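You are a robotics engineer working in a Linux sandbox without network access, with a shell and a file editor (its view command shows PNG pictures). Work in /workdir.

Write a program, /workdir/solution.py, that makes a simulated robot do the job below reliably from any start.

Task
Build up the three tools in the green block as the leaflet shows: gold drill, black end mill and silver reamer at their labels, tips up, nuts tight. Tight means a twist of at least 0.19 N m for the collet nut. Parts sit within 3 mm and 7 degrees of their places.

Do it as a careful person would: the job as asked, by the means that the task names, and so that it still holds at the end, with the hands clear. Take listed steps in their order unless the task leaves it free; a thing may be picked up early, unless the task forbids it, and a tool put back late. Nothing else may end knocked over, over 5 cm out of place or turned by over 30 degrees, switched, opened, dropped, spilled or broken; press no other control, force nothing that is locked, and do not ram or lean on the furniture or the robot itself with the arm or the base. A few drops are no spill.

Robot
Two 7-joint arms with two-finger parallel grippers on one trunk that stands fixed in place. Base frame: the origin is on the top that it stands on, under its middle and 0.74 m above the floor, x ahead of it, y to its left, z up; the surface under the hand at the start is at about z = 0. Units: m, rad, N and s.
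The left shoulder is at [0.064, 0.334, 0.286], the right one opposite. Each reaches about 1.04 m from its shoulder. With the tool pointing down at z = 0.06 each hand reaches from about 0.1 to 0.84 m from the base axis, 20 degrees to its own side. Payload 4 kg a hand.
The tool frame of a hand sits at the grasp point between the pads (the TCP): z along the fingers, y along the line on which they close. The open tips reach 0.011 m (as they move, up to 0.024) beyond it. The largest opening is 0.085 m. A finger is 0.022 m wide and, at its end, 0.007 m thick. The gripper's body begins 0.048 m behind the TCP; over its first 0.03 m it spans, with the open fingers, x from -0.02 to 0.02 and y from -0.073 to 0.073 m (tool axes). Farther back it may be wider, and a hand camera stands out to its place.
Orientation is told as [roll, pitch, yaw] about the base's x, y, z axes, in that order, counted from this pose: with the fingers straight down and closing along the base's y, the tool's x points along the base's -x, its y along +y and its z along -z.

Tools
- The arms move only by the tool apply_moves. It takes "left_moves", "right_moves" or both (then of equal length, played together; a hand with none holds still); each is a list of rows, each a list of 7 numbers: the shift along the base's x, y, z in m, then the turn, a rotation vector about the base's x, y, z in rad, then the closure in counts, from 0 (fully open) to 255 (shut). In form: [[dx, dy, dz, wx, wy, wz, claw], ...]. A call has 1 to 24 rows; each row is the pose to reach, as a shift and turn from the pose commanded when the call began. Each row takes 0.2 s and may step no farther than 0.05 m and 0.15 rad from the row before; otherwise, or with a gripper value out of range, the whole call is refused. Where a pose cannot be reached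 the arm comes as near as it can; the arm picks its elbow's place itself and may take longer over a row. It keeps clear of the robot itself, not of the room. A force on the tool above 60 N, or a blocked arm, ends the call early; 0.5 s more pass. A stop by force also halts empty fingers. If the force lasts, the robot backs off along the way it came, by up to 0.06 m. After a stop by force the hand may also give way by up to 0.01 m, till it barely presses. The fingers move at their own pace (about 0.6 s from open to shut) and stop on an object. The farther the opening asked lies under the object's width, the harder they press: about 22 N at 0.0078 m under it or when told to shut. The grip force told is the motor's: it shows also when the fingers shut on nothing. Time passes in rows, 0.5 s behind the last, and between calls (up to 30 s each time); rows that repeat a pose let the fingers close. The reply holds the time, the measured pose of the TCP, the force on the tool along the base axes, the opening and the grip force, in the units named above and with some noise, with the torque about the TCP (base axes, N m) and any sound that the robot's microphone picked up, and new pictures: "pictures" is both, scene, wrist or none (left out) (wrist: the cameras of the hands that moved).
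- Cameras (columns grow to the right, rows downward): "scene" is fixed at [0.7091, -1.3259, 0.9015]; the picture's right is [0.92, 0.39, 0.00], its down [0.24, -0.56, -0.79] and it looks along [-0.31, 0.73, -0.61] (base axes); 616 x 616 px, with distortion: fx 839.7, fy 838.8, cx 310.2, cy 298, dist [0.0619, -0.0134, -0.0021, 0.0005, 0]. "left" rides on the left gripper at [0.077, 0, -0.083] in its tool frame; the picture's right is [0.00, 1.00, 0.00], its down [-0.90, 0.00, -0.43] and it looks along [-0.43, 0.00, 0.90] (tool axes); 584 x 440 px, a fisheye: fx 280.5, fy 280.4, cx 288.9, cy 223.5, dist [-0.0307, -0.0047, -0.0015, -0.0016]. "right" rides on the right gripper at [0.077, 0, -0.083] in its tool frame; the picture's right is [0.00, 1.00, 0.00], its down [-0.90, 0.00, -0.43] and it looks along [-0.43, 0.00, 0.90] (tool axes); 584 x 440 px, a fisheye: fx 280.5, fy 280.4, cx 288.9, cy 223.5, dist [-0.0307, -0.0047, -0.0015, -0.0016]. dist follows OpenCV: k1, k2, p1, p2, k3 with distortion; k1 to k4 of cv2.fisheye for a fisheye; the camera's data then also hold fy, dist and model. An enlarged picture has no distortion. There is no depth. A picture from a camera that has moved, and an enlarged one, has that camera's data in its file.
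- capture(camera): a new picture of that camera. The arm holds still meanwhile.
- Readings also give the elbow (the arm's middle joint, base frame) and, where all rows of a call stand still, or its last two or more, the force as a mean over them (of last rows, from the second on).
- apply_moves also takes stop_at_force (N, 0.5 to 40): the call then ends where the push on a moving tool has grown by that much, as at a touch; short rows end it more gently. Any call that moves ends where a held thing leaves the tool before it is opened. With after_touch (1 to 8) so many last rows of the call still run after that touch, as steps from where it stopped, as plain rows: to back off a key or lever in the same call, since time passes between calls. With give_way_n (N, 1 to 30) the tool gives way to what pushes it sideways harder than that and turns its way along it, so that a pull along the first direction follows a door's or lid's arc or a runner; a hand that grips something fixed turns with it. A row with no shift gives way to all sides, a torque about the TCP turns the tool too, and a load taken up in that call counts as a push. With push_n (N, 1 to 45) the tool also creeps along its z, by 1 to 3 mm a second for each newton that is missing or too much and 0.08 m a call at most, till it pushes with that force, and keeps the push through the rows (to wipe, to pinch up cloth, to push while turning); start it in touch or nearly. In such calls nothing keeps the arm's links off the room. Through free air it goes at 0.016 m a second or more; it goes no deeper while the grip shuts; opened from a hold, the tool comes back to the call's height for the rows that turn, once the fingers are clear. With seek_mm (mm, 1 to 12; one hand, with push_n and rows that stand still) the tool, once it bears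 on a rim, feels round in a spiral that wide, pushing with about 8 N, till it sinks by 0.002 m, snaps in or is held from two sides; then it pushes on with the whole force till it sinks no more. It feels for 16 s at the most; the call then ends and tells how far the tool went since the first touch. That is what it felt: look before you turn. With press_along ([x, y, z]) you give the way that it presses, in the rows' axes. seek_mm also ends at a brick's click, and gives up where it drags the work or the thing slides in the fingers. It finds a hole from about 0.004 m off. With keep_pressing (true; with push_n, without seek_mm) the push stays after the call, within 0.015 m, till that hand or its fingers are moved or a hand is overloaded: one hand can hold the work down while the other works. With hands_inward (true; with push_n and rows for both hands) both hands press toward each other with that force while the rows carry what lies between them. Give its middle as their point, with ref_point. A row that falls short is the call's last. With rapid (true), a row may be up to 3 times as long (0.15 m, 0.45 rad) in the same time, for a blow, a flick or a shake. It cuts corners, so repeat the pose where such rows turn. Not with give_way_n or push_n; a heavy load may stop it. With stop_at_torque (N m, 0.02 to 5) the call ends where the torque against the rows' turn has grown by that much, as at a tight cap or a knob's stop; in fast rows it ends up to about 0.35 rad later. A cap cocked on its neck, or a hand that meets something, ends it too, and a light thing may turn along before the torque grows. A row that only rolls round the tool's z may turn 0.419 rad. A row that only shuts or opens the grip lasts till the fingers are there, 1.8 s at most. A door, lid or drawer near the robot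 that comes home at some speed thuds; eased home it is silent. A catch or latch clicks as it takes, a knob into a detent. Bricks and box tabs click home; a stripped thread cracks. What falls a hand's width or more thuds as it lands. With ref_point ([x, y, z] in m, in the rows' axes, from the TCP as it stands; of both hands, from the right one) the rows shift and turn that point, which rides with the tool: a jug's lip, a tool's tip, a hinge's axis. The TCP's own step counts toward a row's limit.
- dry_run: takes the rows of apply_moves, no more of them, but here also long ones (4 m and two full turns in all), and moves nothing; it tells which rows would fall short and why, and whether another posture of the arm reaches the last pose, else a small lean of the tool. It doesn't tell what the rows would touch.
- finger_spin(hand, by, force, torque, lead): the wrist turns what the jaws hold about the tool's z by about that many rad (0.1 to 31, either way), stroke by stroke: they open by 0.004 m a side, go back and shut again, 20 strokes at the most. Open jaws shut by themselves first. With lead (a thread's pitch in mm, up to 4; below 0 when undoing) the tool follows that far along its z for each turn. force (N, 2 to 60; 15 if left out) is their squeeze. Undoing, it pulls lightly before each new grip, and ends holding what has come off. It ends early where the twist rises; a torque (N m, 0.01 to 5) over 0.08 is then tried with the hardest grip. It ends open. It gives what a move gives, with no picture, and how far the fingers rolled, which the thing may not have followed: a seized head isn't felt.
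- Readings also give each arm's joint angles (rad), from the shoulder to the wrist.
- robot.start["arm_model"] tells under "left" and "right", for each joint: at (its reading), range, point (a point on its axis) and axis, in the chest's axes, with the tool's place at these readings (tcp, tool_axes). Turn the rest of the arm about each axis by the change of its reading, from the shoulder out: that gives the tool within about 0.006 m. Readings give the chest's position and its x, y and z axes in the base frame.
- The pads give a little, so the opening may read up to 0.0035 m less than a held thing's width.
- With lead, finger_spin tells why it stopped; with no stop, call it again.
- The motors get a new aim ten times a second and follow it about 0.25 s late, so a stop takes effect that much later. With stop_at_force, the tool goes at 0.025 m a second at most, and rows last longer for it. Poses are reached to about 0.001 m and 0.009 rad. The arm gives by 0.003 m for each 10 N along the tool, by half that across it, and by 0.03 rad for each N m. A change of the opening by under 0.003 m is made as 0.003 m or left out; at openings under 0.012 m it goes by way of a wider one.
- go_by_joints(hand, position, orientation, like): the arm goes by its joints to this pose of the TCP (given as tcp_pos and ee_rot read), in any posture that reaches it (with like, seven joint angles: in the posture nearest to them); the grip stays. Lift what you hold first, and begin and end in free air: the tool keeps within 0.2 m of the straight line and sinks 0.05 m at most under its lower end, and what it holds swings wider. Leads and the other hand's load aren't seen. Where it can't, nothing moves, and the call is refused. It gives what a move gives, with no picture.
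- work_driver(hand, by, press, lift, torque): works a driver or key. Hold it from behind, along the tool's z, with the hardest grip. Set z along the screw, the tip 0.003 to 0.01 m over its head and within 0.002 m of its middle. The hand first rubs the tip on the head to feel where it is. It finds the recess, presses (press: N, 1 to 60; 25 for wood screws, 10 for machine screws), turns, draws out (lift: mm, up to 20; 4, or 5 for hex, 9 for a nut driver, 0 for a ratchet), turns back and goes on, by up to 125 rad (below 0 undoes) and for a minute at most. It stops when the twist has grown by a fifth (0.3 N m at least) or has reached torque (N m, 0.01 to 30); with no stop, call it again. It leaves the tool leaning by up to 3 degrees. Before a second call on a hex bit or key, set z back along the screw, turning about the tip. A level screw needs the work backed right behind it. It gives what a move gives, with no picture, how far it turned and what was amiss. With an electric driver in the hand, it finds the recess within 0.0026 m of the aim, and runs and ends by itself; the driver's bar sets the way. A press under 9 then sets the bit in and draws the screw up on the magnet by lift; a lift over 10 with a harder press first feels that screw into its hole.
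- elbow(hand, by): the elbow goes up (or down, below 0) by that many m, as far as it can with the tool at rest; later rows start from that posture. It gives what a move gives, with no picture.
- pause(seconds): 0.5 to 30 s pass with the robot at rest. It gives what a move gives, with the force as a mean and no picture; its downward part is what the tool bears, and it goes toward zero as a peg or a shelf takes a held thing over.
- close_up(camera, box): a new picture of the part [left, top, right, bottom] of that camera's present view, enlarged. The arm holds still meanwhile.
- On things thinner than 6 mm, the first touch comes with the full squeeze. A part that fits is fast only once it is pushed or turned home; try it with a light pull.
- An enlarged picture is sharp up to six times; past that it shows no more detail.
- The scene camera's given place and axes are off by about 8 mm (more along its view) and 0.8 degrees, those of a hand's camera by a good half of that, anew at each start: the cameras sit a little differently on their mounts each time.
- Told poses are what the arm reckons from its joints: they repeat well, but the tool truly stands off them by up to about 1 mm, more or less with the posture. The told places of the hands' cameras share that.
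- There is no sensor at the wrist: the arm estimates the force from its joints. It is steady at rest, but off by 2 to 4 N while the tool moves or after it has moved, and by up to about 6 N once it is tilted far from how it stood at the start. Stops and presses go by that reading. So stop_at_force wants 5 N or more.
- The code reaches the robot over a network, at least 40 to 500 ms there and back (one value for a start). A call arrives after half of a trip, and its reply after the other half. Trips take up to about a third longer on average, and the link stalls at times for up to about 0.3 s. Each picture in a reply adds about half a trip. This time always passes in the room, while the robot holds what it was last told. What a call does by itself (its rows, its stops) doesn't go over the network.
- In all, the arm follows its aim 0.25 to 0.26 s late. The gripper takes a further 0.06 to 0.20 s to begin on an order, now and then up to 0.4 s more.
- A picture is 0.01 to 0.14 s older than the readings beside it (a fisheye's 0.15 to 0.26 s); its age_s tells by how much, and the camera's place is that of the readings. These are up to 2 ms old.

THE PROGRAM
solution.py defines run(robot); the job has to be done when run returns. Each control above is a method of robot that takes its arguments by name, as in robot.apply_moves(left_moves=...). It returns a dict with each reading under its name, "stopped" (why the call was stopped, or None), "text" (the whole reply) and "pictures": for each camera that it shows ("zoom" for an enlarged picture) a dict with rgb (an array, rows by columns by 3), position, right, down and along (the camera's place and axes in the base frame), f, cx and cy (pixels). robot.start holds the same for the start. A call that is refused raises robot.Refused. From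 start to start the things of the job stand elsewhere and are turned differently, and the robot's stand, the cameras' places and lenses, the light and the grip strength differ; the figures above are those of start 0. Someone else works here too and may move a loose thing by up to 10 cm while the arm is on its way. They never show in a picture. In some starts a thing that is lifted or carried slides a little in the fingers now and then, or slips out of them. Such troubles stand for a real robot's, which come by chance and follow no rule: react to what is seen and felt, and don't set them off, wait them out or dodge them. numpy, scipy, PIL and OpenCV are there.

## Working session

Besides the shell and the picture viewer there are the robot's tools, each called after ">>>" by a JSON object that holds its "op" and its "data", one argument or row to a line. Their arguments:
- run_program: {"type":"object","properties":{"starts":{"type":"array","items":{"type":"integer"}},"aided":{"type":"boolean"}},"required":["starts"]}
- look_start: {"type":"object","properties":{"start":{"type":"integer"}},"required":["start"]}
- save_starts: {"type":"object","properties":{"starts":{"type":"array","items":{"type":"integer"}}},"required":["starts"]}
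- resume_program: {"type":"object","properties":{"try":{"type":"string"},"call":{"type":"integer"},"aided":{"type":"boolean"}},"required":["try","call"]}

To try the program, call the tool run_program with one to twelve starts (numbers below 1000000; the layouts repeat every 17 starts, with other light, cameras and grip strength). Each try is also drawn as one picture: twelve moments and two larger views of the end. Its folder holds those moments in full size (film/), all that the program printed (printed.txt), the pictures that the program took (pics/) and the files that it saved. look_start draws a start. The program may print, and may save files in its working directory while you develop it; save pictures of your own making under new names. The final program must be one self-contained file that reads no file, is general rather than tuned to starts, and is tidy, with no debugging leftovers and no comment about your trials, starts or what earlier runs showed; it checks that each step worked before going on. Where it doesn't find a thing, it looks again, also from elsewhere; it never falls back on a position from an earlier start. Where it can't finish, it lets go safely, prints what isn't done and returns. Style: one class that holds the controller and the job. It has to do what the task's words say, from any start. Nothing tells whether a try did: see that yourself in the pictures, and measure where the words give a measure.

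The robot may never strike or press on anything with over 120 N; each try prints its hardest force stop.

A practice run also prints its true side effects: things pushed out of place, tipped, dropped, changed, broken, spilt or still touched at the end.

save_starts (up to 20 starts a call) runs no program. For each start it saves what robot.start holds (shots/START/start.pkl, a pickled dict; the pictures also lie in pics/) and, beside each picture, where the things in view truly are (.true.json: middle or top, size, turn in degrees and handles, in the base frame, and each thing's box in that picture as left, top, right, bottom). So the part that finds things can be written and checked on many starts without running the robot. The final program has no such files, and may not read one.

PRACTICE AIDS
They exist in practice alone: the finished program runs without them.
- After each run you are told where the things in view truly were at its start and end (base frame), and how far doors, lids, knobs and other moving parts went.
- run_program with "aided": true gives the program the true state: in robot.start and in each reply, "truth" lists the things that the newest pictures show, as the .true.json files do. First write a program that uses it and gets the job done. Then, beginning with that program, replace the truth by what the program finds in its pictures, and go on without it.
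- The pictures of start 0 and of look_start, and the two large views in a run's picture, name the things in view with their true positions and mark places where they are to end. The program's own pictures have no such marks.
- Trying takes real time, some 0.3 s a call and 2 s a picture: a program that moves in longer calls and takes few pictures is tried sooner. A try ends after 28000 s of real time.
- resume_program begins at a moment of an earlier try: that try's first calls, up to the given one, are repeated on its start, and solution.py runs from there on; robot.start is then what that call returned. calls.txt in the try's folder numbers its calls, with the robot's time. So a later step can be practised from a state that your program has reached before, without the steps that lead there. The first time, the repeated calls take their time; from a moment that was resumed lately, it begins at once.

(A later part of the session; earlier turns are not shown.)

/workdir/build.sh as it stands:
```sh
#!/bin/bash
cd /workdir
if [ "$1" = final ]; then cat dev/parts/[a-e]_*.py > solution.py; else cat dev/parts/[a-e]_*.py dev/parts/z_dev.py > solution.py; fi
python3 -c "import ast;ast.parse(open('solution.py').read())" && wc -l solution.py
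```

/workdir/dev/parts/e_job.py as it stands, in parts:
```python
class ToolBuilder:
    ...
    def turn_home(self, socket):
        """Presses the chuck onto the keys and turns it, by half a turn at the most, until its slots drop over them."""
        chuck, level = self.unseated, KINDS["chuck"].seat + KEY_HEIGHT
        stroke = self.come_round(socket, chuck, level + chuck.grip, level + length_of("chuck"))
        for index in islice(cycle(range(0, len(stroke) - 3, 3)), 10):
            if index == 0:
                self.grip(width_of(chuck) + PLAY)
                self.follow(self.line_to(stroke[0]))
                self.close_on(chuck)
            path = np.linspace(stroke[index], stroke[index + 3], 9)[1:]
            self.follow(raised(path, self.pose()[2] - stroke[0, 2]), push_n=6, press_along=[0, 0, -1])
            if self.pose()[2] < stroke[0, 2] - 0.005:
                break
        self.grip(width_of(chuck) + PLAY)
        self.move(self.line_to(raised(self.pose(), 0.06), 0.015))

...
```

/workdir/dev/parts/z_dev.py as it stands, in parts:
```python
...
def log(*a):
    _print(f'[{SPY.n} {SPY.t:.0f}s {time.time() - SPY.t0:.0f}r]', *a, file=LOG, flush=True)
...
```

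```bash
cd /workdir; cat > dev/lg.sh <<'E'
#!/bin/bash
# compact log: lg.sh run from to
awk -v a=${2:-0} -v b=${3:-99999} '{n=substr($1,2)+0} n>=a && n<=b' /workdir/runs/$1/log.txt | sed -E "s/ q \[[^]]*\]//; s/ [0-9]+r\]/]/; s/  +/ /g; s/\{'stop_at_force': ([0-9]+)\}/stop\1/; s/\{'push_n': ([0-9]+)[^}]*\}/push\1/; s/stopped in row ([0-9]+) \([a-z]+ hand\): the force on the tool changed.*/STOP\1/; s/\[ /[/g; s/ \]/]/g" | cut -c1-${4:-190}
E
chmod +x dev/lg.sh; dev/lg.sh 025_start5 65 135 | grep -v go_by
```

```text
[65 149s] fixtures [0.2972 -0.2684 5.4982] [-0.0031 0.0054 0.0089 0.0016 0.004 -0.0027] (array([0.5342, -0.4621, 8.3359]), array([0.0702, -0.0989, 5.5008]), array([0.3712, -0.0603, 5.4563]))
[65 149s] ===== 65 install [(0.0, 'chuck')]
[65 149s] take chuck mid [0.1948 -0.0966 0.049] tilt 0.0 score 0.36 socket 0.0
[66 152s] apply 2 [0.318 -0.1556 0.1459] [0. -0.174 -1.309] F [0.7 -1. -0.9] Tz 0.02 w 0.0429 0.1 
[70 157s] apply 3 [0.1956 -0.0971 0.1373] [0.004 0.005 -1.222] F [0.2 -0.7 0.2] Tz 0.04 w 0.0429 0.2 
[70 157s] hover chuck mid [0.1953 -0.0971 0.049] tilt 0.0 score 0.44 ERR [0.3 -0.1 0.] true tilt 0 yaw 126.0
[71 160s] apply 8 stop9 [0.1957 -0.0967 0.0937] [-0.009 0. -1.222] F [0.3 0.5 -0.1] Tz 0.07 w 0.0429 0.1 
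[72 161s] apply 2 [0.1954 -0.0969 0.0936] [-0.009 -0.002 -1.222] F [0. 0.3 -0.3] Tz 0.01 w 0.0316 35.9 
[73 164s] apply 12 [0.1965 -0.0966 0.2312] [-0.011 -0.002 -1.222] F [-0.6 -0.1 -6.3] Tz -0.02 w 0.0316 35.4 
[73 164s] taken [0.1954 -0.0969 0.0936 -0.009 -0.002 -1.222] held [0. 0. 0.0936] [-0.002 -0. -1.]
[76 170s] apply 3 [0.2975 -0.2682 0.2321] [-0.002 0.003 -2.009] F [-0.2 -0.7 -5.6] Tz 0.12 w 0.0316 35.6 
[77 170s] dead chuck mid [0.2974 -0.2681 0.1875] tilt 0.3 score 0.44 ERR [-0.6 -0.1 -0.5] true tilt 0 yaw 81.0
[78 178s] apply 24 stop7 [0.2968 -0.2687 0.1145] [0.002 -0.005 -2.] F [0.9 0.3 -3.7] Tz 0.12 w 0.0316 35.5 STOP22
[78 178s] lowered [0.2968 -0.2692 0.0209] True
[79 179s] apply 2 [0.2969 -0.2687 0.1145] [0.002 -0.005 -2.] F [1.1 0.1 -0.6] Tz 0.1 w 0.0432 0.1 
[80 182s] apply 10 [0.2975 -0.2682 0.2317] [0.002 -0.005 -2.] F [0.3 -0.3 -1.2] Tz 0.12 w 0.0432 0.0 
[83 193s] apply 15 stop9 [0.2973 -0.2685 0.116] [0.003 -0.002 -0.386] F [0.4 -0.4 -0.3] Tz 0.26 w 0.0432 0.0 
[83 193s] stroke 22 [0.2972 -0.2684 0.116 0. 0. -0.39] -3.12
[84 194s] apply 1 [0.2975 -0.2683 0.1161] [-0.004 0. -0.393] F [0.2 -0.8 -0.8] Tz 0.22 w 0.0432 0.0 
[85 196s] apply 2 [0.2973 -0.2686 0.1164] [-0.004 0. -0.393] F [-0.5 -2. -0.3] Tz 0.21 w 0.0316 35.5 
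[86 198s] apply 8 push6 [0.2976 -0.2677 0.1166] [-0.003 -0.003 -0.777] F [0.9 -1.8 4.8] Tz 0.23 w 0.0316 35.9 
[87 201s] apply 8 push6 [0.2969 -0.2692 0.1167] [0.003 0.002 -1.171] F [1.5 -0.9 6.6] Tz 0.16 w 0.0316 35.4 
[88 203s] apply 8 push6 [0.2969 -0.2677 0.1166] [-0.002 0. -1.559] F [-0.7 -0.3 7.7] Tz 0.28 w 0.0316 36.0 
[89 206s] apply 8 push6 [0.2977 -0.2684 0.1165] [0. -0.003 -1.955] F [0.7 -1.2 5.2] Tz 0.23 w 0.0316 36.2 
[90 208s] apply 8 push6 [0.2976 -0.2683 0.1165] [0. 0. -2.335] F [1.1 -0.2 5.4] Tz 0.09 w 0.0316 36.5 
[91 211s] apply 8 push6 [0.2968 -0.2687 0.1117] [0.004 -0.002 -2.728] F [1. 0.2 0.2] Tz 0.33 w 0.0313 35.7 
[92 213s] apply 8 push6 [0.2981 -0.2686 0.109] [-0.002 0.006 -3.11] F [1.1 -1.4 6.1] Tz 0.58 w 0.0316 35.5 
[93 215s] apply 2 [0.2981 -0.2686 0.1089] [-0.002 0.005 -3.114] F [0.2 -0.5 0.4] Tz 0.16 w 0.0432 0.1 
[94 218s] apply 7 [0.2966 -0.2685 0.1675] [-0.002 0.005 -3.122] F [1.2 -0.4 -0.3] Tz 0.05 w 0.0432 0.0 
[97 223s] sight chuck mid [0.2969 -0.2685 0.0631] tilt 0.4 score 0.71 ERR [-0.1 0.5 0.1] true tilt 0 yaw -46.0 foot 0.0141 axis off [0. 0. 0.] views [np.float64(0.36), np.float64(0.54)]
[97 223s] ===== 97 install [(-0.095, 'chuck')]
[97 223s] take chuck mid [0.2516 -0.4252 0.049] tilt 0.0 score 0.38 ERR [-0.4 0.8 0.] true tilt 0 yaw -8.0 socket -0.095
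[102 233s] apply 3 [0.2512 -0.4246 0.1378] [-0.002 -0.176 2.793] F [0.9 0. -0.7] Tz 0.2 w 0.0432 0.1 
[102 233s] hover chuck mid [0.2513 -0.425 0.049] tilt 0.0 score 0.47 ERR [-0.7 1. 0.] true tilt 0 yaw -8.0
[103 235s] apply 8 stop9 [0.2517 -0.4256 0.0944] [-0.002 -0.176 2.793] F [1.3 0.3 0.] Tz 0.2 w 0.0432 0.0 
[104 237s] apply 2 [0.2517 -0.4255 0.0944] [-0.002 -0.176 2.793] F [1.1 -0.1 0.3] Tz 0.19 w 0.0316 35.6 
[105 240s] apply 12 [0.252 -0.4257 0.2326] [0. -0.172 2.793] F [0. 0. -5.2] Tz 0.16 w 0.0316 35.4 
[105 240s] taken [0.2517 -0.4255 0.0944 -0.002 -0.176 2.793] held [0.016 0. 0.093] [-0.1751 -0. -0.9846]
[109 248s] apply 3 [0.2303 -0.2012 0.2322] [-0.002 -0.175 -2.36] F [0.3 -0.8 -5.4] Tz 0.19 w 0.0316 36.2 
[110 248s] dead chuck mid [0.2299 -0.2015 0.1868] tilt 0.1 score 0.47 ERR [-0.1 -0.5 -0.2] true tilt 0 yaw 57.0
[111 256s] apply 24 stop7 [0.2305 -0.2008 0.1157] [0.004 -0.18 -2.352] F [1.1 0.5 -2.9] Tz 0.15 w 0.0316 35.6 STOP21
[111 256s] lowered [0.2301 -0.2017 0.0213] True
[112 257s] apply 2 [0.2305 -0.2008 0.1157] [0.004 -0.18 -2.352] F [0.9 0.3 0.5] Tz 0.15 w 0.0432 0.0 
[113 260s] apply 10 [0.2304 -0.2006 0.2326] [0.005 -0.176 -2.36] F [1.5 -0.6 -1.4] Tz 0.11 w 0.0432 0.1 
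[116 273s] apply 15 stop9 [0.2298 -0.2012 0.1151] [-0.004 0.002 0.002] F [-0.3 0.1 0.] Tz 0.2 w 0.0432 0.0 
[116 273s] stroke 22 [0.23 -0.2013 0.116 0. 0. -0.] -2.73
[117 274s] apply 1 [0.2299 -0.2012 0.1163] [-0.004 0.002 0.002] F [-0.3 -0.4 -0.2] Tz 0.14 w 0.0432 0.1 
[118 276s] apply 2 [0.23 -0.2011 0.1161] [-0.004 0.002 0.003] F [-0.3 -0.5 -0.1] Tz 0.13 w 0.0316 35.5 
[119 278s] apply 8 push6 [0.2305 -0.2014 0.1162] [0. 0. -0.395] F [-0.8 -0.7 3.7] Tz 0.14 w 0.0316 35.7 
[120 281s] apply 8 push6 [0.2303 -0.2014 0.1162] [0.002 -0.002 -0.771] F [0.4 0.1 7.5] Tz 0.11 w 0.0316 35.4 
[121 283s] apply 8 push6 [0.2297 -0.2014 0.1163] [0. 0.002 -1.169] F [-1. 1. 6.8] Tz 0.15 w 0.0316 35.7 
[122 286s] apply 8 push6 [0.2303 -0.2007 0.1164] [0. -0.002 -1.564] F [-0.6 0.3 6.8] Tz 0.16 w 0.0316 36.3 
[123 288s] apply 8 push6 [0.2295 -0.2012 0.1095] [0.002 0.001 -1.946] F [-0.4 0.9 4.] Tz 0.4 w 0.0313 35.9 
[124 290s] apply 2 [0.2295 -0.2012 0.1095] [0.002 0.001 -1.948] F [0.5 0.9 -1.2] Tz 0.2 w 0.0432 0.1 
[125 292s] apply 7 [0.23 -0.2014 0.1682] [0.002 0.001 -1.948] F [0.2 -0.3 0.2] Tz 0.08 w 0.0432 0.1 
[128 297s] sight chuck mid [0.2297 -0.2014 0.0636] tilt 0.6 score 0.76 ERR [-0.3 -0.4 0.6] true tilt 0 yaw -46.0 foot 0.0146 axis off [0. 0. 0.] views [np.float64(0.36), np.float64(0.56)]
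[128 297s] ===== 128 install [(0.095, 'chuck')]
[128 297s] take chuck mid [0.3744 -0.1771 0.049] tilt 0.0 score 0.45 ERR [0.4 0.9 0.] true tilt 0 yaw -47.0 socket 0.095
[133 311s] apply 3 [0.3748 -0.1775 0.1376] [0.002 -0.175 2.095] F [-0.3 1.2 0.2] Tz 0.12 w 0.0432 0.1 
[133 311s] hover chuck mid [0.3743 -0.1767 0.049] tilt 0.0 score 0.41 ERR [0.3 1.3 0.] true tilt 0 yaw -47.0
[134 314s] apply 8 stop9 [0.3738 -0.177 0.0944] [-0.004 -0.171 2.096] F [-0.1 0.5 -0.6] Tz 0.12 w 0.0432 0.1 
[135 315s] apply 2 [0.3738 -0.1771 0.0947] [-0.004 -0.171 2.096] F [-0.3 0.4 -0.5] Tz 0.12 w 0.0316 35.6 
```

```bash
cd /workdir; sed -i 's/if self.pose()\[2\] < stroke\[0, 2\] - 0.005:/if self.pose()[2] < stroke[0, 2] - 0.0035:/' dev/parts/e_job.py; cat > dev/cfg.py <<'E'
KEEP=1
LIMIT=1500
E
./build.sh
```

```text
1515 solution.py
```

>>> {"op": "run_program", "data": {
  "starts": [21,26,27,22,8,11,14,15],
  "aided": true
}}

```text
start 21: the program ran to its end; ended at 1504 s after 717 calls; force stops 0; side effects: none; picture: runs/026_start21/film.png
truly, at the start (base frame, m): collet chuck middle [0.146, -0.354, 0.023], turned -45.0 degrees; collet middle [0.545, -0.407, 0.018], turned -83.0 degrees; twist drill middle [0.414, -0.587, 0.044], turned -49.0 degrees; collet chuck middle [0.187, -0.111, 0.049], turned -152.0 degrees; collet middle [0.174, -0.376, 0.018], turned 162.0 degrees; end mill middle [0.468, -0.539, 0.041], turned -49.0 degrees; collet chuck middle [0.366, -0.252, 0.049], turned 147.0 degrees; collet middle [0.223, -0.446, 0.018], turned -11.0 degrees; reamer middle [0.36, -0.635, 0.046], turned -49.0 degrees; collet nut middle [0.398, -0.678, 0.035], turned -49.0 degrees; collet nut middle [0.452, -0.63, 0.035], turned -49.0 degrees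; collet nut middle [0.506, -0.583, 0.035], turned -49.0 degrees; leaflet middle [0.399, -0.008, 0.133], turned -37.0 degrees; collet stand middle [0.414, -0.587, 0.012], turned -49.0 degrees
truly, at the end (base frame, m): collet chuck middle [0.329, -0.371, 0.063], turned -46.0 degrees; collet middle [0.262, -0.304, 0.106], turned -68.0 degrees; twist drill middle [0.414, -0.587, 0.044], turned -49.0 degrees; collet chuck middle [0.261, -0.304, 0.063], turned 134.0 degrees; collet middle [0.143, -0.454, 0.018], turned 162.0 degrees; end mill middle [0.468, -0.539, 0.041], turned -49.0 degrees; collet chuck middle [0.195, -0.237, 0.063], turned -46.0 degrees; collet middle [0.227, -0.448, 0.011], turned 44.0 degrees; reamer middle [0.36, -0.635, 0.046], turned -49.0 degrees; collet nut middle [0.398, -0.678, 0.035], turned -49.0 degrees; collet nut middle [0.452, -0.63, 0.035], turned -49.0 degrees; collet nut middle [0.506, -0.583, 0.035], turned -49.0 degrees; collet stand middle [0.414, -0.587, 0.012], turned -49.0 degrees; leaflet middle [0.399, -0.008, 0.133], turned -37.0 degrees
[161 325s] Once more: the fingers touched something on their way to the chuck.
[169 337s] Once more: the fingers touched something on their way to the chuck.
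[177 349s] Once more: the fingers touched something on their way to the chuck.
[185 361s] Once more: the fingers touched something on their way to the chuck.
[193 372s] Once more: the fingers touched something on their way to the chuck.
[201 384s] Once more: the fingers touched something on their way to the chuck.
[209 396s] Once more: the fingers touched something on their way to the chuck.
[217 407s] Once more: the fingers touched something on their way to the chuck.
[225 419s] Once more: the fingers touched something on their way to the chuck.
[233 430s] Once more: the fingers touched something on their way to the chuck.
[241 442s] Once more: the fingers touched something on their way to the chuck.
[319 614s] Once more: the collet has slipped out of the fingers.
[694 1454s] Once more: can't find: collet.
[718 1504s] CRASH  *corner + 2 * half]])
  File "solution.py", line 1409, in f
    if s.t > CFG.get('LIMIT', 1600) or s.n > CFG.get('CALLS', 1e9): raise KeyboardInterrupt('dev limit')
                                                                    ^^^^^^^^^^^^^^^^^^^^^^^^^^^^^^^^^^^^
KeyboardInterrupt: dev limit

[718 1504s] real 2015 pics 226 MB 241

start 26: the program ran to its end; ended at 1502 s after 700 calls; force stops 0; side effects: none; picture: runs/026_start26/film.png
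truly, at the start (base frame, m): collet chuck middle [0.159, -0.327, 0.049], turned -35.0 degrees; collet middle [0.661, -0.517, 0.018], turned -113.0 degrees; twist drill middle [0.502, -0.412, 0.044], turned -44.0 degrees; collet chuck middle [0.242, -0.063, 0.022], turned 85.0 degrees; collet middle [0.36, -0.562, 0.018], turned 131.0 degrees; end mill middle [0.551, -0.36, 0.041], turned -44.0 degrees; collet chuck middle [0.404, -0.21, 0.022], turned -23.0 degrees; collet middle [0.24, -0.327, 0.018], turned -88.0 degrees; reamer middle [0.452, -0.464, 0.046], turned -44.0 degrees; collet nut middle [0.494, -0.504, 0.035], turned -44.0 degrees; collet nut middle [0.544, -0.452, 0.035], turned -44.0 degrees; collet nut middle [0.593, -0.4, 0.035], turned -44.0 degrees; leaflet middle [0.461, 0.01, 0.133], turned -50.0 degrees; collet stand middle [0.502, -0.412, 0.012], turned -44.0 degrees
truly, at the end (base frame, m): collet chuck middle [0.297, -0.269, 0.063], turned 134.0 degrees; collet middle [0.297, -0.269, 0.106], turned -75.0 degrees; twist drill middle [0.23, -0.201, 0.126], turned 1.0 degrees; collet chuck middle [0.364, -0.336, 0.063], turned 134.0 degrees; collet middle [0.23, -0.201, 0.106], turned -152.0 degrees; end mill middle [0.297, -0.269, 0.123], turned -25.0 degrees; collet chuck middle [0.23, -0.201, 0.063], turned -46.0 degrees; collet middle [0.364, -0.336, 0.106], turned -95.0 degrees; reamer middle [0.364, -0.336, 0.128], turned -29.0 degrees; collet nut middle [0.494, -0.504, 0.035], turned -44.0 degrees; collet nut middle [0.297, -0.269, 0.113], turned -15.0 degrees; collet nut middle [0.593, -0.4, 0.035], turned -44.0 degrees; blue holder stand middle [0.115, -0.126, 0.028], turned -12.0 degrees; leaflet middle [0.461, 0.01, 0.133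], turned -50.0 degrees; collet stand middle [0.502, -0.412, 0.012], turned -44.0 degrees
[154 351s] Once more: the chuck has slipped out of the fingers.
[417 944s] Once more: the chuck has slipped out of the fingers.
[649 1404s] Once more: row 1 steps farther than a row can; nothing moved.
[701 1502s] CRASH  *corner + 2 * half]])
  File "solution.py", line 1409, in f
    if s.t > CFG.get('LIMIT', 1600) or s.n > CFG.get('CALLS', 1e9): raise KeyboardInterrupt('dev limit')
                                                                    ^^^^^^^^^^^^^^^^^^^^^^^^^^^^^^^^^^^^
KeyboardInterrupt: dev limit

[701 1502s] real 2060 pics 179 MB 235

start 27: the program ran to its end; ended at 1437 s after 662 calls; force stops 0; side effects: none; picture: runs/026_start27/film.png
truly, at the start (base frame, m): collet chuck middle [0.154, -0.308, 0.049], turned 34.0 degrees; collet middle [0.274, -0.355, 0.018], turned -62.0 degrees; twist drill middle [0.494, -0.468, 0.044], turned -72.0 degrees; collet chuck middle [0.111, -0.181, 0.022], turned -5.0 degrees; collet middle [0.402, -0.204, 0.018], turned -26.0 degrees; end mill middle [0.563, -0.445, 0.041], turned -72.0 degrees; collet chuck middle [0.326, -0.123, 0.049], turned -19.0 degrees; collet middle [0.442, -0.677, 0.018], turned 174.0 degrees; reamer middle [0.426, -0.491, 0.046], turned -72.0 degrees; collet nut middle [0.444, -0.546, 0.035], turned -72.0 degrees; collet nut middle [0.513, -0.523, 0.035], turned -72.0 degrees; collet nut middle [0.581, -0.5, 0.035], turned -72.0 degrees; leaflet middle [0.566, -0.093, 0.133], turned -53.0 degrees; collet stand middle [0.494, -0.468, 0.012], turned -72.0 degrees
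truly, at the end (base frame, m): collet chuck middle [0.23, -0.201, 0.063], turned -45.0 degrees; collet middle [0.23, -0.201, 0.106], turned -7.0 degrees; twist drill middle [0.229, -0.201, 0.126], turned -12.0 degrees; collet chuck middle [0.364, -0.336, 0.063], turned -46.0 degrees; collet middle [0.364, -0.336, 0.106], turned -52.0 degrees; end mill middle [0.297, -0.269, 0.123], turned -47.0 degrees; collet chuck middle [0.297, -0.269, 0.063], turned 134.0 degrees; collet middle [0.297, -0.269, 0.106], turned -128.0 degrees; reamer middle [0.364, -0.336, 0.128], turned -147.0 degrees; collet nut middle [0.297, -0.269, 0.113], turned -75.0 degrees; collet nut middle [0.364, -0.336, 0.113], turned -69.0 degrees; collet nut middle [0.23, -0.201, 0.113], turned -16.0 degrees; leaflet middle [0.566, -0.093, 0.133], turned -53.0 degrees; collet stand middle [0.494, -0.468, 0.012], turned -72.0 degrees; blue holder stand middle [0.071, -0.099, 0.028], turned -45.0 degrees
[232 555s] Once more: the fingers did not get hold of the collet.
[238 561s] Once more: the collet is no longer where it was.
[417 914s] Once more: row 1 steps farther than a row can; nothing moved.
[433 947s] Once more: row 1 steps farther than a row can; nothing moved.
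[529 1150s] Once more: row 1 steps farther than a row can; nothing moved.
[660 1433s] The three tools are built and their nuts are tight.
[662 1437s] real 2125 pics 116 MB 213

start 22: the program ran to its end; ended at 1501 s after 615 calls; force stops 0; side effects: none; picture: runs/026_start22/film.png
truly, at the start (base frame, m): collet chuck middle [0.195, -0.097, 0.049], turned 126.0 degrees; collet middle [0.41, -0.232, 0.018], turned 123.0 degrees; twist drill middle [0.534, -0.463, 0.044], turned -62.0 degrees; collet chuck middle [0.252, -0.426, 0.049], turned -8.0 degrees; collet middle [0.32, -0.157, 0.011], turned 175.0 degrees; end mill middle [0.597, -0.43, 0.041], turned -62.0 degrees; collet chuck middle [0.374, -0.178, 0.049], turned -47.0 degrees; collet middle [0.335, -0.384, 0.026], turned -20.0 degrees; reamer middle [0.47, -0.497, 0.046], turned -62.0 degrees; collet nut middle [0.497, -0.548, 0.035], turned -62.0 degrees; collet nut middle [0.561, -0.514, 0.035], turned -62.0 degrees; collet nut middle [0.624, -0.481, 0.035], turned -62.0 degrees; leaflet middle [0.439, 0.003, 0.133], turned -47.0 degrees; collet stand middle [0.534, -0.463, 0.012], turned -62.0 degrees
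truly, at the end (base frame, m): collet chuck middle [0.297, -0.269, 0.063], turned -46.0 degrees; collet middle [0.297, -0.269, 0.106], turned 124.0 degrees; twist drill middle [0.23, -0.201, 0.126], turned -2.0 degrees; collet chuck middle [0.364, -0.336, 0.063], turned -46.0 degrees; collet middle [0.364, -0.336, 0.105], turned 97.0 degrees; end mill middle [0.297, -0.269, 0.123], turned 7.0 degrees; collet chuck middle [0.23, -0.201, 0.063], turned 135.0 degrees; collet middle [0.23, -0.201, 0.106], turned 29.0 degrees; reamer middle [0.364, -0.336, 0.128], turned 134.0 degrees; collet nut middle [0.364, -0.336, 0.113], turned -90.0 degrees; collet nut middle [0.297, -0.269, 0.113], turned -28.0 degrees; collet nut middle [0.23, -0.201, 0.113], turned -6.0 degrees; leaflet middle [0.439, 0.003, 0.133], turned -47.0 degrees; collet stand middle [0.534, -0.463, 0.012], turned -62.0 degrees; blue holder stand middle [0.071, -0.099, 0.028], turned -45.0 degrees
[360 908s] Once more: row 1 steps farther than a row can; nothing moved.
[370 933s] Once more: row 1 steps farther than a row can; nothing moved.
[388 977s] Once more: row 1 steps farther than a row can; nothing moved.
[402 1013s] Once more: row 1 steps farther than a row can; nothing moved.
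[539 1329s] Once more: row 1 steps farther than a row can; nothing moved.
[549 1354s] Once more: row 1 steps farther than a row can; nothing moved.
[613 1496s] The three tools are built and their nuts are tight.
[615 1500s] real 2205 pics 104 MB 226

start 8: the program ran to its end; ended at 504 s after 247 calls; force stops 0; side effects: none; picture: runs/026_start8/film.png
truly, at the start (base frame, m): collet chuck middle [0.204, -0.335, 0.049], turned 47.0 degrees; collet middle [0.619, -0.446, 0.018], turned 71.0 degrees; twist drill middle [0.417, -0.54, 0.044], turned -39.0 degrees; collet chuck middle [0.406, -0.229, 0.049], turned 160.0 degrees; collet middle [0.324, -0.161, 0.018], turned 112.0 degrees; end mill middle [0.462, -0.484, 0.041], turned -39.0 degrees; collet chuck middle [0.258, -0.118, 0.049], turned -40.0 degrees; collet middle [0.591, -0.573, 0.018], turned 30.0 degrees; reamer middle [0.372, -0.596, 0.046], turned -39.0 degrees; collet nut middle [0.417, -0.633, 0.035], turned -39.0 degrees; collet nut middle [0.462, -0.577, 0.035], turned -39.0 degrees; collet nut middle [0.507, -0.521, 0.035], turned -39.0 degrees; leaflet middle [0.53, -0.069, 0.133], turned -45.0 degrees; collet stand middle [0.417, -0.54, 0.012], turned -39.0 degrees
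truly, at the end (base frame, m): collet chuck middle [0.364, -0.336, 0.063], turned -45.0 degrees; collet middle [0.297, -0.269, 0.106], turned 95.0 degrees; twist drill middle [0.417, -0.54, 0.044], turned -39.0 degrees; collet chuck middle [0.297, -0.269, 0.063], turned 135.0 degrees; collet middle [0.23, -0.202, 0.106], turned 118.0 degrees; end mill middle [0.462, -0.484, 0.041], turned -39.0 degrees; collet chuck middle [0.23, -0.202, 0.063], turned -45.0 degrees; collet middle [0.591, -0.573, 0.018], turned 30.0 degrees; reamer middle [0.372, -0.596, 0.046], turned -39.0 degrees; collet nut middle [0.417, -0.633, 0.035], turned -39.0 degrees; collet nut middle [0.462, -0.577, 0.035], turned -39.0 degrees; collet nut middle [0.507, -0.521, 0.035], turned -39.0 degrees; collet stand middle [0.417, -0.54, 0.012], turned -39.0 degrees; leaflet middle [0.53, -0.069, 0.133], turned -45.0 degrees
[227 476s] Once more: there is no room to put the drill down.
[228 477s] Once more: there is no room to put the drill down.
[229 478s] Once more: there is no room to put the drill down.
[230 479s] Once more: there is no room to put the drill down.
[231 480s] Once more: there is no room to put the drill down.
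[232 481s] Once more: there is no room to put the drill down.
[233 482s] Once more: there is no room to put the drill down.
[234 483s] Once more: there is no room to put the drill down.
[235 484s] Once more: there is no room to put the drill down.
[236 485s] Once more: there is no room to put the drill down.
[237 486s] Once more: there is no room to put the drill down.
[238 488s] Once more: there is no room to put the drill down.
[239 489s] Once more: there is no room to put the drill down.
[240 490s] Once more: there is no room to put the drill down.
[241 491s] Stopped: this step has been tried too often.
[241 491s] Not done for the mill: cutter, nut, tightening.
[241 491s] Not done for the drill: cutter, nut, tightening.
[241 491s] Not done for the reamer: collet, cutter, nut, tightening.
[247 504s] real 756 pics 67 MB 227

start 11: the program ran to its end; ended at 1501 s after 742 calls; force stops 0; side effects: collet nut is still touched; picture: runs/026_start11/film.png
truly, at the start (base frame, m): collet chuck middle [0.401, -0.244, 0.049], turned -117.0 degrees; collet middle [0.377, -0.475, 0.018], turned -115.0 degrees; twist drill middle [0.586, -0.495, 0.044], turned -51.0 degrees; collet chuck middle [0.282, -0.108, 0.049], turned -75.0 degrees; collet middle [0.521, -0.344, 0.018], turned -88.0 degrees; end mill middle [0.642, -0.45, 0.041], turned -51.0 degrees; collet chuck middle [0.184, -0.364, 0.049], turned -69.0 degrees; collet middle [0.266, -0.344, 0.018], turned 11.0 degrees; reamer middle [0.53, -0.541, 0.046], turned -51.0 degrees; collet nut middle [0.567, -0.586, 0.035], turned -51.0 degrees; collet nut middle [0.623, -0.54, 0.035], turned -51.0 degrees; collet nut middle [0.678, -0.495, 0.035], turned -51.0 degrees; leaflet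 middle [0.538, -0.05, 0.133], turned -45.0 degrees; collet stand middle [0.586, -0.495, 0.012], turned -51.0 degrees
truly, at the end (base frame, m): collet chuck middle [0.332, -0.304, 0.063], turned 134.0 degrees; collet middle [0.265, -0.238, 0.106], turned -55.0 degrees; twist drill middle [0.265, -0.238, 0.126], turned 14.0 degrees; collet chuck middle [0.265, -0.237, 0.063], turned 135.0 degrees; collet middle [0.332, -0.304, 0.106], turned -64.0 degrees; end mill middle [0.332, -0.304, 0.123], turned 105.0 degrees; collet chuck middle [0.399, -0.371, 0.063], turned 135.0 degrees; collet middle [0.399, -0.371, 0.106], turned 8.0 degrees; reamer middle [0.399, -0.371, 0.128], turned -36.0 degrees; collet nut middle [0.265, -0.238, 0.113], turned -18.0 degrees; collet nut middle [0.332, -0.304, 0.113], turned -26.0 degrees; collet nut middle [0.678, -0.495, 0.035], turned -51.0 degrees; blue holder stand middle [0.106, -0.134, 0.028], turned -45.0 degrees; leaflet middle [0.538, -0.05, 0.133], turned -45.0 degrees; collet stand middle [0.586, -0.495, 0.012], turned -51.0 degrees
[164 338s] Once more: the fingers did not get hold of the collet.
[170 344s] Once more: the collet is no longer where it was.
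[365 737s] Once more: row 1 steps farther than a row can; nothing moved.
[381 773s] Once more: row 1 steps farther than a row can; nothing moved.
[391 791s] Once more: row 1 steps farther than a row can; nothing moved.
[417 849s] Once more: row 1 steps farther than a row can; nothing moved.
[506 1037s] Once more: row 1 steps farther than a row can; nothing moved.
[531 1088s] Once more: the arm did not get where it should.
[556 1133s] Once more: the arm did not get where it should.
[581 1179s] Once more: the arm did not get where it should.
[606 1224s] Once more: the arm did not get where it should.
[635 1280s] Once more: the arm did not get where it should.
[668 1345s] Once more: the arm did not get where it should.
[694 1401s] Once more: row 1 steps farther than a row can; nothing moved.
[710 1439s] Once more: row 1 steps farther than a row can; nothing moved.
[735 1486s] Once more: the arm did not get where it should.
[743 1501s] CRASH ~~~~~~~~~^^^^^^^^^^^^^
  File "solution.py", line 1409, in f
    if s.t > CFG.get('LIMIT', 1600) or s.n > CFG.get('CALLS', 1e9): raise KeyboardInterrupt('dev limit')
                                                                    ^^^^^^^^^^^^^^^^^^^^^^^^^^^^^^^^^^^^
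KeyboardInterrupt: dev limit

[743 1501s] real 2302 pics 108 MB 212

start 14: the program ran to its end; ended at 1214 s after 644 calls; force stops 0; side effects: none; picture: runs/026_start14/film.png
truly, at the start (base frame, m): collet chuck middle [0.178, -0.153, 0.049], turned -79.0 degrees; collet middle [0.423, -0.256, 0.018], turned 111.0 degrees; twist drill middle [0.429, -0.469, 0.044], turned -44.0 degrees; collet chuck middle [0.246, -0.06, 0.049], turned -137.0 degrees; collet middle [0.239, -0.479, 0.018], turned -128.0 degrees; end mill middle [0.479, -0.418, 0.041], turned -44.0 degrees; collet chuck middle [0.386, -0.183, 0.049], turned 71.0 degrees; collet middle [0.287, -0.424, 0.018], turned -88.0 degrees; reamer middle [0.379, -0.521, 0.046], turned -44.0 degrees; collet nut middle [0.42, -0.561, 0.035], turned -44.0 degrees; collet nut middle [0.47, -0.509, 0.035], turned -44.0 degrees; collet nut middle [0.52, -0.458, 0.035], turned -44.0 degrees; leaflet middle [0.468, -0.029, 0.133], turned -44.0 degrees; collet stand middle [0.429, -0.469, 0.012], turned -44.0 degrees
truly, at the end (base frame, m): collet chuck middle [0.23, -0.202, 0.063], turned 134.0 degrees; collet middle [0.297, -0.269, 0.106], turned 143.0 degrees; twist drill middle [0.23, -0.202, 0.126], turned 11.0 degrees; collet chuck middle [0.297, -0.269, 0.063], turned 134.0 degrees; collet middle [0.364, -0.336, 0.106], turned -96.0 degrees; end mill middle [0.297, -0.269, 0.123], turned 39.0 degrees; collet chuck middle [0.364, -0.336, 0.063], turned -46.0 degrees; collet middle [0.23, -0.202, 0.106], turned -35.0 degrees; reamer middle [0.364, -0.336, 0.128], turned -19.0 degrees; collet nut middle [0.42, -0.561, 0.035], turned -44.0 degrees; collet nut middle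 [0.47, -0.509, 0.035], turned -44.0 degrees; collet nut middle [0.297, -0.269, 0.113], turned -25.0 degrees; leaflet middle [0.468, -0.029, 0.133], turned -44.0 degrees; collet stand middle [0.429, -0.469, 0.012], turned -44.0 degrees; blue holder stand middle [0.071, -0.099, 0.028], turned -45.0 degrees
[328 658s] Once more: row 1 steps farther than a row can; nothing moved.
[361 721s] Once more: the arm did not get where it should.
[386 765s] Once more: the arm did not get where it should.
[400 791s] Once more: row 1 steps farther than a row can; nothing moved.
[414 823s] Once more: row 1 steps farther than a row can; nothing moved.
[439 870s] Once more: the arm did not get where it should.
[464 913s] Once more: the arm did not get where it should.
[489 956s] Once more: the arm did not get where it should.
[514 998s] Once more: the arm did not get where it should.
[539 1040s] Once more: the arm did not get where it should.
[564 1082s] Once more: the arm did not get where it should.
[589 1123s] Once more: the arm did not get where it should.
[614 1166s] Once more: the arm did not get where it should.
[639 1208s] Once more: the arm did not get where it should.
[641 1211s] Stopped: this step has been tried too often.
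[641 1211s] Not done for the mill: tightening.
[641 1211s] Not done for the drill: nut, tightening.
[641 1211s] Not done for the reamer: nut, tightening.
[644 1214s] real 1849 pics 79 MB 213

start 15: the program ran to its end; ended at 1301 s after 572 calls; force stops 0; side effects: none; picture: runs/026_start15/film.png
truly, at the start (base frame, m): collet chuck middle [0.292, -0.4, 0.049], turned -12.0 degrees; collet middle [0.488, -0.475, 0.018], turned 37.0 degrees; twist drill middle [0.532, -0.574, 0.044], turned -46.0 degrees; collet chuck middle [0.315, -0.11, 0.049], turned 168.0 degrees; collet middle [0.491, -0.4, 0.018], turned 28.0 degrees; end mill middle [0.584, -0.524, 0.041], turned -46.0 degrees; collet chuck middle [0.206, -0.351, 0.049], turned 43.0 degrees; collet middle [0.245, -0.499, 0.018], turned 90.0 degrees; reamer middle [0.48, -0.624, 0.046], turned -46.0 degrees; collet nut middle [0.521, -0.666, 0.035], turned -46.0 degrees; collet nut middle [0.573, -0.616, 0.035], turned -46.0 degrees; collet nut middle [0.624, -0.566, 0.035], turned -46.0 degrees; collet stand middle [0.532, -0.574, 0.012], turned -46.0 degrees; leaflet middle [0.578, -0.123, 0.133], turned -40.0 degrees
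truly, at the end (base frame, m): collet chuck middle [0.332, -0.304, 0.063], turned -46.0 degrees; collet middle [0.265, -0.237, 0.106], turned 82.0 degrees; twist drill middle [0.532, -0.574, 0.044], turned -46.0 degrees; collet chuck middle [0.265, -0.237, 0.063], turned -46.0 degrees; collet middle [0.332, -0.304, 0.106], turned 44.0 degrees; end mill middle [0.584, -0.524, 0.041], turned -46.0 degrees; collet chuck middle [0.399, -0.371, 0.063], turned -46.0 degrees; collet middle [0.225, -0.502, 0.011], turned 96.0 degrees; reamer middle [0.481, -0.624, 0.046], turned -47.0 degrees; collet nut middle [0.521, -0.666, 0.035], turned -46.0 degrees; collet nut middle [0.573, -0.616, 0.035], turned -46.0 degrees; collet nut middle [0.624, -0.566, 0.035], turned -46.0 degrees; collet stand middle [0.532, -0.574, 0.012], turned -46.0 degrees; leaflet middle [0.578, -0.123, 0.133], turned -40.0 degrees
[92 187s] Once more: the chuck has slipped out of the fingers.
[152 316s] Once more: the chuck has slipped out of the fingers.
[278 630s] Once more: the chuck has slipped out of the fingers.
[434 988s] Once more: the collet has slipped out of the fingers.
[552 1268s] Once more: there is no room to put the reamer down.
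[553 1270s] Once more: there is no room to put the reamer down.
[554 1271s] Once more: there is no room to put the reamer down.
[555 1272s] Once more: there is no room to put the reamer down.
[556 1273s] Once more: there is no room to put the reamer down.
[557 1275s] Once more: there is no room to put the reamer down.
[558 1276s] Once more: there is no room to put the reamer down.
[559 1277s] Once more: there is no room to put the reamer down.
[560 1278s] Once more: there is no room to put the reamer down.
[561 1280s] Once more: there is no room to put the reamer down.
[562 1281s] Once more: there is no room to put the reamer down.
[563 1282s] Once more: there is no room to put the reamer down.
[564 1284s] Once more: there is no room to put the reamer down.
[565 1285s] Once more: there is no room to put the reamer down.
[566 1286s] Stopped: this step has been tried too often.
[566 1286s] Not done for the mill: cutter, nut, tightening.
[566 1286s] Not done for the drill: cutter, nut, tightening.
[566 1286s] Not done for the reamer: collet, cutter, nut, tightening.
[572 1300s] real 1763 pics 173 MB 235
```

```bash
cd /workdir; dev/lg.sh 026_start14 296 362 200 | grep -v go_by | cut -c1-170
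```

```text
[298 594s] apply 15 stop9 [0.2977 -0.2699 0.1163] [-0.003 -0.002 -2.599] F [-0.9 -0.5 -0.1] Tz 0.09 w 0.0531 0.1 
[298 594s] stroke 22 [0.2977 -0.2697 0.117 0. 0. -2.6] -5.33
[299 596s] apply 2 [0.297 -0.2691 0.1168] [0.007 0. -2.597] F [-1.3 -0.2 0.3] Tz 0.04 w 0.0416 42.0 
[300 598s] apply 7 [0.2973 -0.269 0.1163] [0.005 0.003 0.946] F [-3.7 1.8 2.9] Tz 0.03 w 0.0416 42.8 
[301 600s] apply 2 [0.2973 -0.269 0.1163] [0.005 0.002 0.946] F [0.4 -0.9 -1.4] Tz 0.07 w 0.0535 0.1 
[302 603s] apply 7 [0.2992 -0.2706 0.1163] [-0.007 -0.005 -2.594] F [-0.7 -1.6 -1.4] Tz -0.07 w 0.0535 0.0 
[303 605s] apply 2 [0.2981 -0.2695 0.1169] [-0.014 -0.002 -2.595] F [-2.9 4.5 0.] Tz -0.05 w 0.0416 42.1 
[304 608s] apply 7 [0.2969 -0.2698 0.116] [0.01 -0.004 0.955] F [-3.6 1.9 -1.1] Tz -0.15 w 0.0416 42.2 
[305 609s] apply 2 [0.2981 -0.2708 0.1162] [0.005 0.004 0.955] F [-1.8 0.5 -2.2] Tz -0.08 w 0.0535 0.1 
[306 612s] apply 7 [0.2987 -0.2705 0.1162] [0. -0.003 -2.597] F [-0.2 -0.9 -1.8] Tz -0.04 w 0.0535 0.0 
[307 614s] apply 2 [0.2976 -0.2688 0.1174] [-0.002 -0.005 -2.599] F [-3.4 1.9 2.3] Tz -0.08 w 0.0416 42.4 
[308 617s] apply 7 [0.2973 -0.2695 0.1166] [0.007 -0.002 0.946] F [-3.6 1.2 1.3] Tz -0.24 w 0.0416 42.5 
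[309 619s] apply 2 [0.2971 -0.2693 0.1165] [0.002 0. 0.946] F [-0.6 -1.4 -2.4] Tz -0.22 w 0.0535 0.0 
[310 621s] apply 7 [0.2996 -0.2711 0.1159] [-0.002 0.005 -2.595] F [-0.8 -0.6 -1.8] Tz -0.08 w 0.0535 0.1 
[311 623s] apply 2 [0.2982 -0.2691 0.1162] [-0.003 0.002 -2.599] F [-3.3 3.3 1.1] Tz -0.03 w 0.0416 42.8 
[312 626s] apply 7 [0.2967 -0.27 0.1155] [0.009 -0.002 0.962] F [-3.4 5.7 -1.9] Tz 0.06 w 0.0416 42.7 
[313 628s] apply 2 [0.2967 -0.2698 0.1154] [0.009 0. 0.963] F [-0.5 -0.6 -2.] Tz 0.07 w 0.0535 0.1 
[314 631s] apply 7 [0.299 -0.2718 0.1166] [-0.007 0.002 -2.604] F [-1.3 -0.1 -1.5] Tz -0.15 w 0.0535 0.1 
[315 633s] apply 2 [0.2985 -0.269 0.118] [-0.012 0.002 -2.606] F [-4.8 5. 2.2] Tz -0.17 w 0.0416 42.9 
[316 635s] apply 7 [0.2971 -0.2706 0.1171] [0.012 -0.002 0.955] F [-6.2 5.6 4.2] Tz -0.13 w 0.0416 42.4 
[317 637s] apply 2 [0.2969 -0.2704 0.117] [0.011 -0.002 0.955] F [-1.6 -0.3 -1.1] Tz -0.19 w 0.0528 0.0 
[318 640s] apply 7 [0.2997 -0.2722 0.1153] [-0.007 0.002 -2.602] F [0.3 -1.5 -2.2] Tz -0.1 w 0.0528 0.0 
[319 641s] apply 2 [0.2984 -0.2691 0.1157] [-0.012 0. -2.6] F [-2.9 5.3 0.8] Tz -0.04 w 0.0416 42.3 
[320 644s] apply 7 [0.2968 -0.2702 0.1151] [0.01 -0.003 0.956] F [-3.3 4.2 -2.7] Tz 0.04 w 0.0416 42.8 
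[321 646s] apply 2 [0.2967 -0.27 0.1149] [0.007 0. 0.956] F [-1.1 -1.6 -2.4] Tz 0.08 w 0.0528 0.1 
[322 648s] apply 7 [0.3002 -0.2721 0.1176] [0. 0.002 -2.602] F [-0.8 -2.1 -2.2] Tz 0.07 w 0.0528 0.1 
[323 650s] apply 2 [0.2985 -0.2691 0.118] [-0.007 0.002 -2.604] F [-4.6 4. 2.3] Tz 0.05 w 0.0416 42.0 
[324 653s] apply 7 [0.2968 -0.2702 0.1174] [0.012 -0.005 0.953] F [-4.9 5.2 3.4] Tz -0.07 w 0.0416 42.3 
[325 654s] apply 2 [0.2967 -0.27 0.1173] [0.01 -0.003 0.953] F [0.1 -0.7 -2.2] Tz -0.13 w 0.0528 0.1 
[326 657s] apply 7 [0.3005 -0.272 0.1149] [-0.007 0.004 -2.599] F [-1.5 -0.1 -2.2] Tz -0.23 w 0.0528 0.1 
[327 658s] apply 2 [0.2985 -0.2688 0.1153] [-0.012 0.004 -2.602] F [-4.1 6.1 -2.4] Tz 0.02 w 0.0416 42.5 
[328 658s] REFUSED apply_moves row 1 steps farther than a row can; nothing moved
[328 658s] PRINT Once more: row 1 steps farther than a row can; nothing moved.
[329 661s] apply 2 [0.2984 -0.2686 0.1152] [-0.009 0.005 -2.603] F [-1. -0.3 -2.3] Tz -0.04 w 0.0469 0.1 
[330 662s] apply 2 [0.2999 -0.273 0.1658] [0. 0.002 -2.603] F [0.2 -1.6 -2.8] Tz -0.13 w 0.0469 0.0 
[330 662s] ===== 329 tighten [(0.0, None)]
[331 664s] apply 2 [0.2998 -0.2729 0.1655] [-0.002 0. -2.603] F [0.7 -1.3 -2.7] Tz -0.13 w 0.0528 0.1 
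[334 673s] apply 15 stop9 [0.2982 -0.2698 0.117] [-0.006 0.004 -2.6] F [-2.1 0.5 -1.] Tz 0.04 w 0.0528 0.1 
[334 673s] stroke 22 [0.2977 -0.2697 0.117 0. 0. -2.6] -5.33
[335 675s] apply 2 [0.2977 -0.2691 0.1171] [-0.005 0.005 -2.597] F [-2.3 3.6 -1.2] Tz -0.04 w 0.0416 42.7 
[336 678s] apply 7 [0.2968 -0.2696 0.1164] [0.004 -0.005 0.948] F [-3.2 0.1 0.9] Tz -0.25 w 0.0416 42.3 
[337 680s] apply 2 [0.2968 -0.2695 0.1163] [0.002 -0.004 0.944] F [-0.6 -0.4 -1.9] Tz -0.28 w 0.0528 0.1 
[338 682s] apply 7 [0.2992 -0.2702 0.116] [-0.005 -0.003 -2.592] F [-0.7 -0.4 -1.3] Tz -0.08 w 0.0528 0.0 
[339 684s] apply 2 [0.2981 -0.269 0.1165] [-0.009 -0.002 -2.59] F [-3. 3.5 -0.4] Tz -0.16 w 0.0416 42.6 
[340 687s] apply 7 [0.297 -0.2703 0.1161] [0.01 0. 0.955] F [-5.6 2.3 -1.1] Tz -0.18 w 0.0416 43.0 
[341 689s] apply 2 [0.2969 -0.2702 0.116] [0.009 0. 0.953] F [-1.5 -0.5 -1.8] Tz -0.14 w 0.0528 0.0 
[342 691s] apply 7 [0.2994 -0.2708 0.1166] [0.005 0.002 -2.597] F [-0.7 -2.6 -2.2] Tz -0.17 w 0.0528 0.0 
[343 693s] apply 2 [0.2984 -0.269 0.1175] [-0.003 0.004 -2.604] F [-5.1 3.1 1.1] Tz -0.04 w 0.0416 42.2 
[344 696s] apply 7 [0.2966 -0.2701 0.1153] [0.002 -0.004 0.967] F [-4.7 -0.1 -2.2] Tz 0.53 w 0.0416 42.7 
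[345 697s] apply 2 [0.2984 -0.2712 0.1156] [0.002 -0.004 0.958] F [-1.3 -0.7 -2.] Tz -0.11 w 0.0528 0.1 
[346 700s] apply 7 [0.2989 -0.2695 0.1176] [0. 0.002 -2.601] F [-1.9 -0.2 -2.8] Tz -0.18 w 0.0528 0.0 
[347 701s] apply 2 [0.2976 -0.2688 0.1173] [-0.004 0. -2.6] F [-2.1 1. -0.6] Tz -0.2 w 0.0416 42.5 
[348 704s] apply 7 [0.2968 -0.2695 0.1153] [0.003 0.003 0.96] F [-2.9 0.4 -2.] Tz 0.42 w 0.0416 42.0 
[349 706s] apply 2 [0.2976 -0.2706 0.1153] [0.004 0.003 0.951] F [0. -0.4 -3.1] Tz -0.11 w 0.0528 0.1 
[350 708s] apply 7 [0.2982 -0.2704 0.1175] [-0.002 0.002 -2.6] F [-0.3 0. -2.2] Tz -0.08 w 0.0528 0.0 
[351 710s] apply 2 [0.2978 -0.2687 0.1181] [-0.004 0. -2.602] F [-4.1 1. 2.] Tz -0.16 w 0.0416 42.1 
[352 711s] apply 1 [0.2977 -0.2687 0.1179] [-0.002 -0.002 -2.625] F [-3.1 1.8 4.7] Tz 0.56 w 0.0416 43.1 
[353 712s] apply 1 [0.2975 -0.2686 0.1173] [0. 0.002 -2.7] F [-4.9 5.8 5.4] Tz 0.39 w 0.0416 42.7 
[354 712s] apply 1 [0.2971 -0.2688 0.1171] [-0.002 -0.003 -2.746] F [-5.1 5.7 8.2] Tz 0.45 w 0.0416 42.2 
[355 714s] apply 1 [0.2971 -0.2688 0.1168] [0. 0.003 -2.791] F [-7.3 8.4 8.8] Tz 0.49 w 0.0416 42.6 
[356 714s] apply 1 [0.2973 -0.2695 0.1169] [-0.007 -0.002 -2.838] F [-7.6 10.9 5.7] Tz 0.27 w 0.0416 42.8 
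[357 715s] apply 1 [0.2978 -0.2692 0.1169] [-0.002 -0.002 -2.896] F [-9.4 10.2 5.7] Tz 0.48 w 0.0416 42.5 
[358 716s] apply 1 [0.2979 -0.2692 0.1166] [0. 0.002 -2.937] F [-7.9 9.5 4.5] Tz 0.5 w 0.0416 43.2 
[359 717s] apply 1 [0.2979 -0.2693 0.1165] [-0.002 0. -2.993] F [-6.9 13.2 2.7] Tz 0.48 w 0.0416 42.8 
[360 719s] apply 2 [0.2978 -0.2691 0.1164] [0. 0.002 -2.991] F [-0.6 -1.3 -1.7] Tz 0.0 w 0.0528 0.2 
[361 721s] apply 7 [0.2994 -0.276 0.1749] [0.016 -0.002 -3.021] F [-0.5 0.1 -1.] Tz -0.08 w 0.0528 0.0 
[361 721s] PRINT Once more: the arm did not get where it should.
[362 722s] apply 2 [0.2994 -0.276 0.1748] [0.016 -0.002 -3.021] F [-0.3 0. -1.2] Tz -0.07 w 0.0587 0.0 
```

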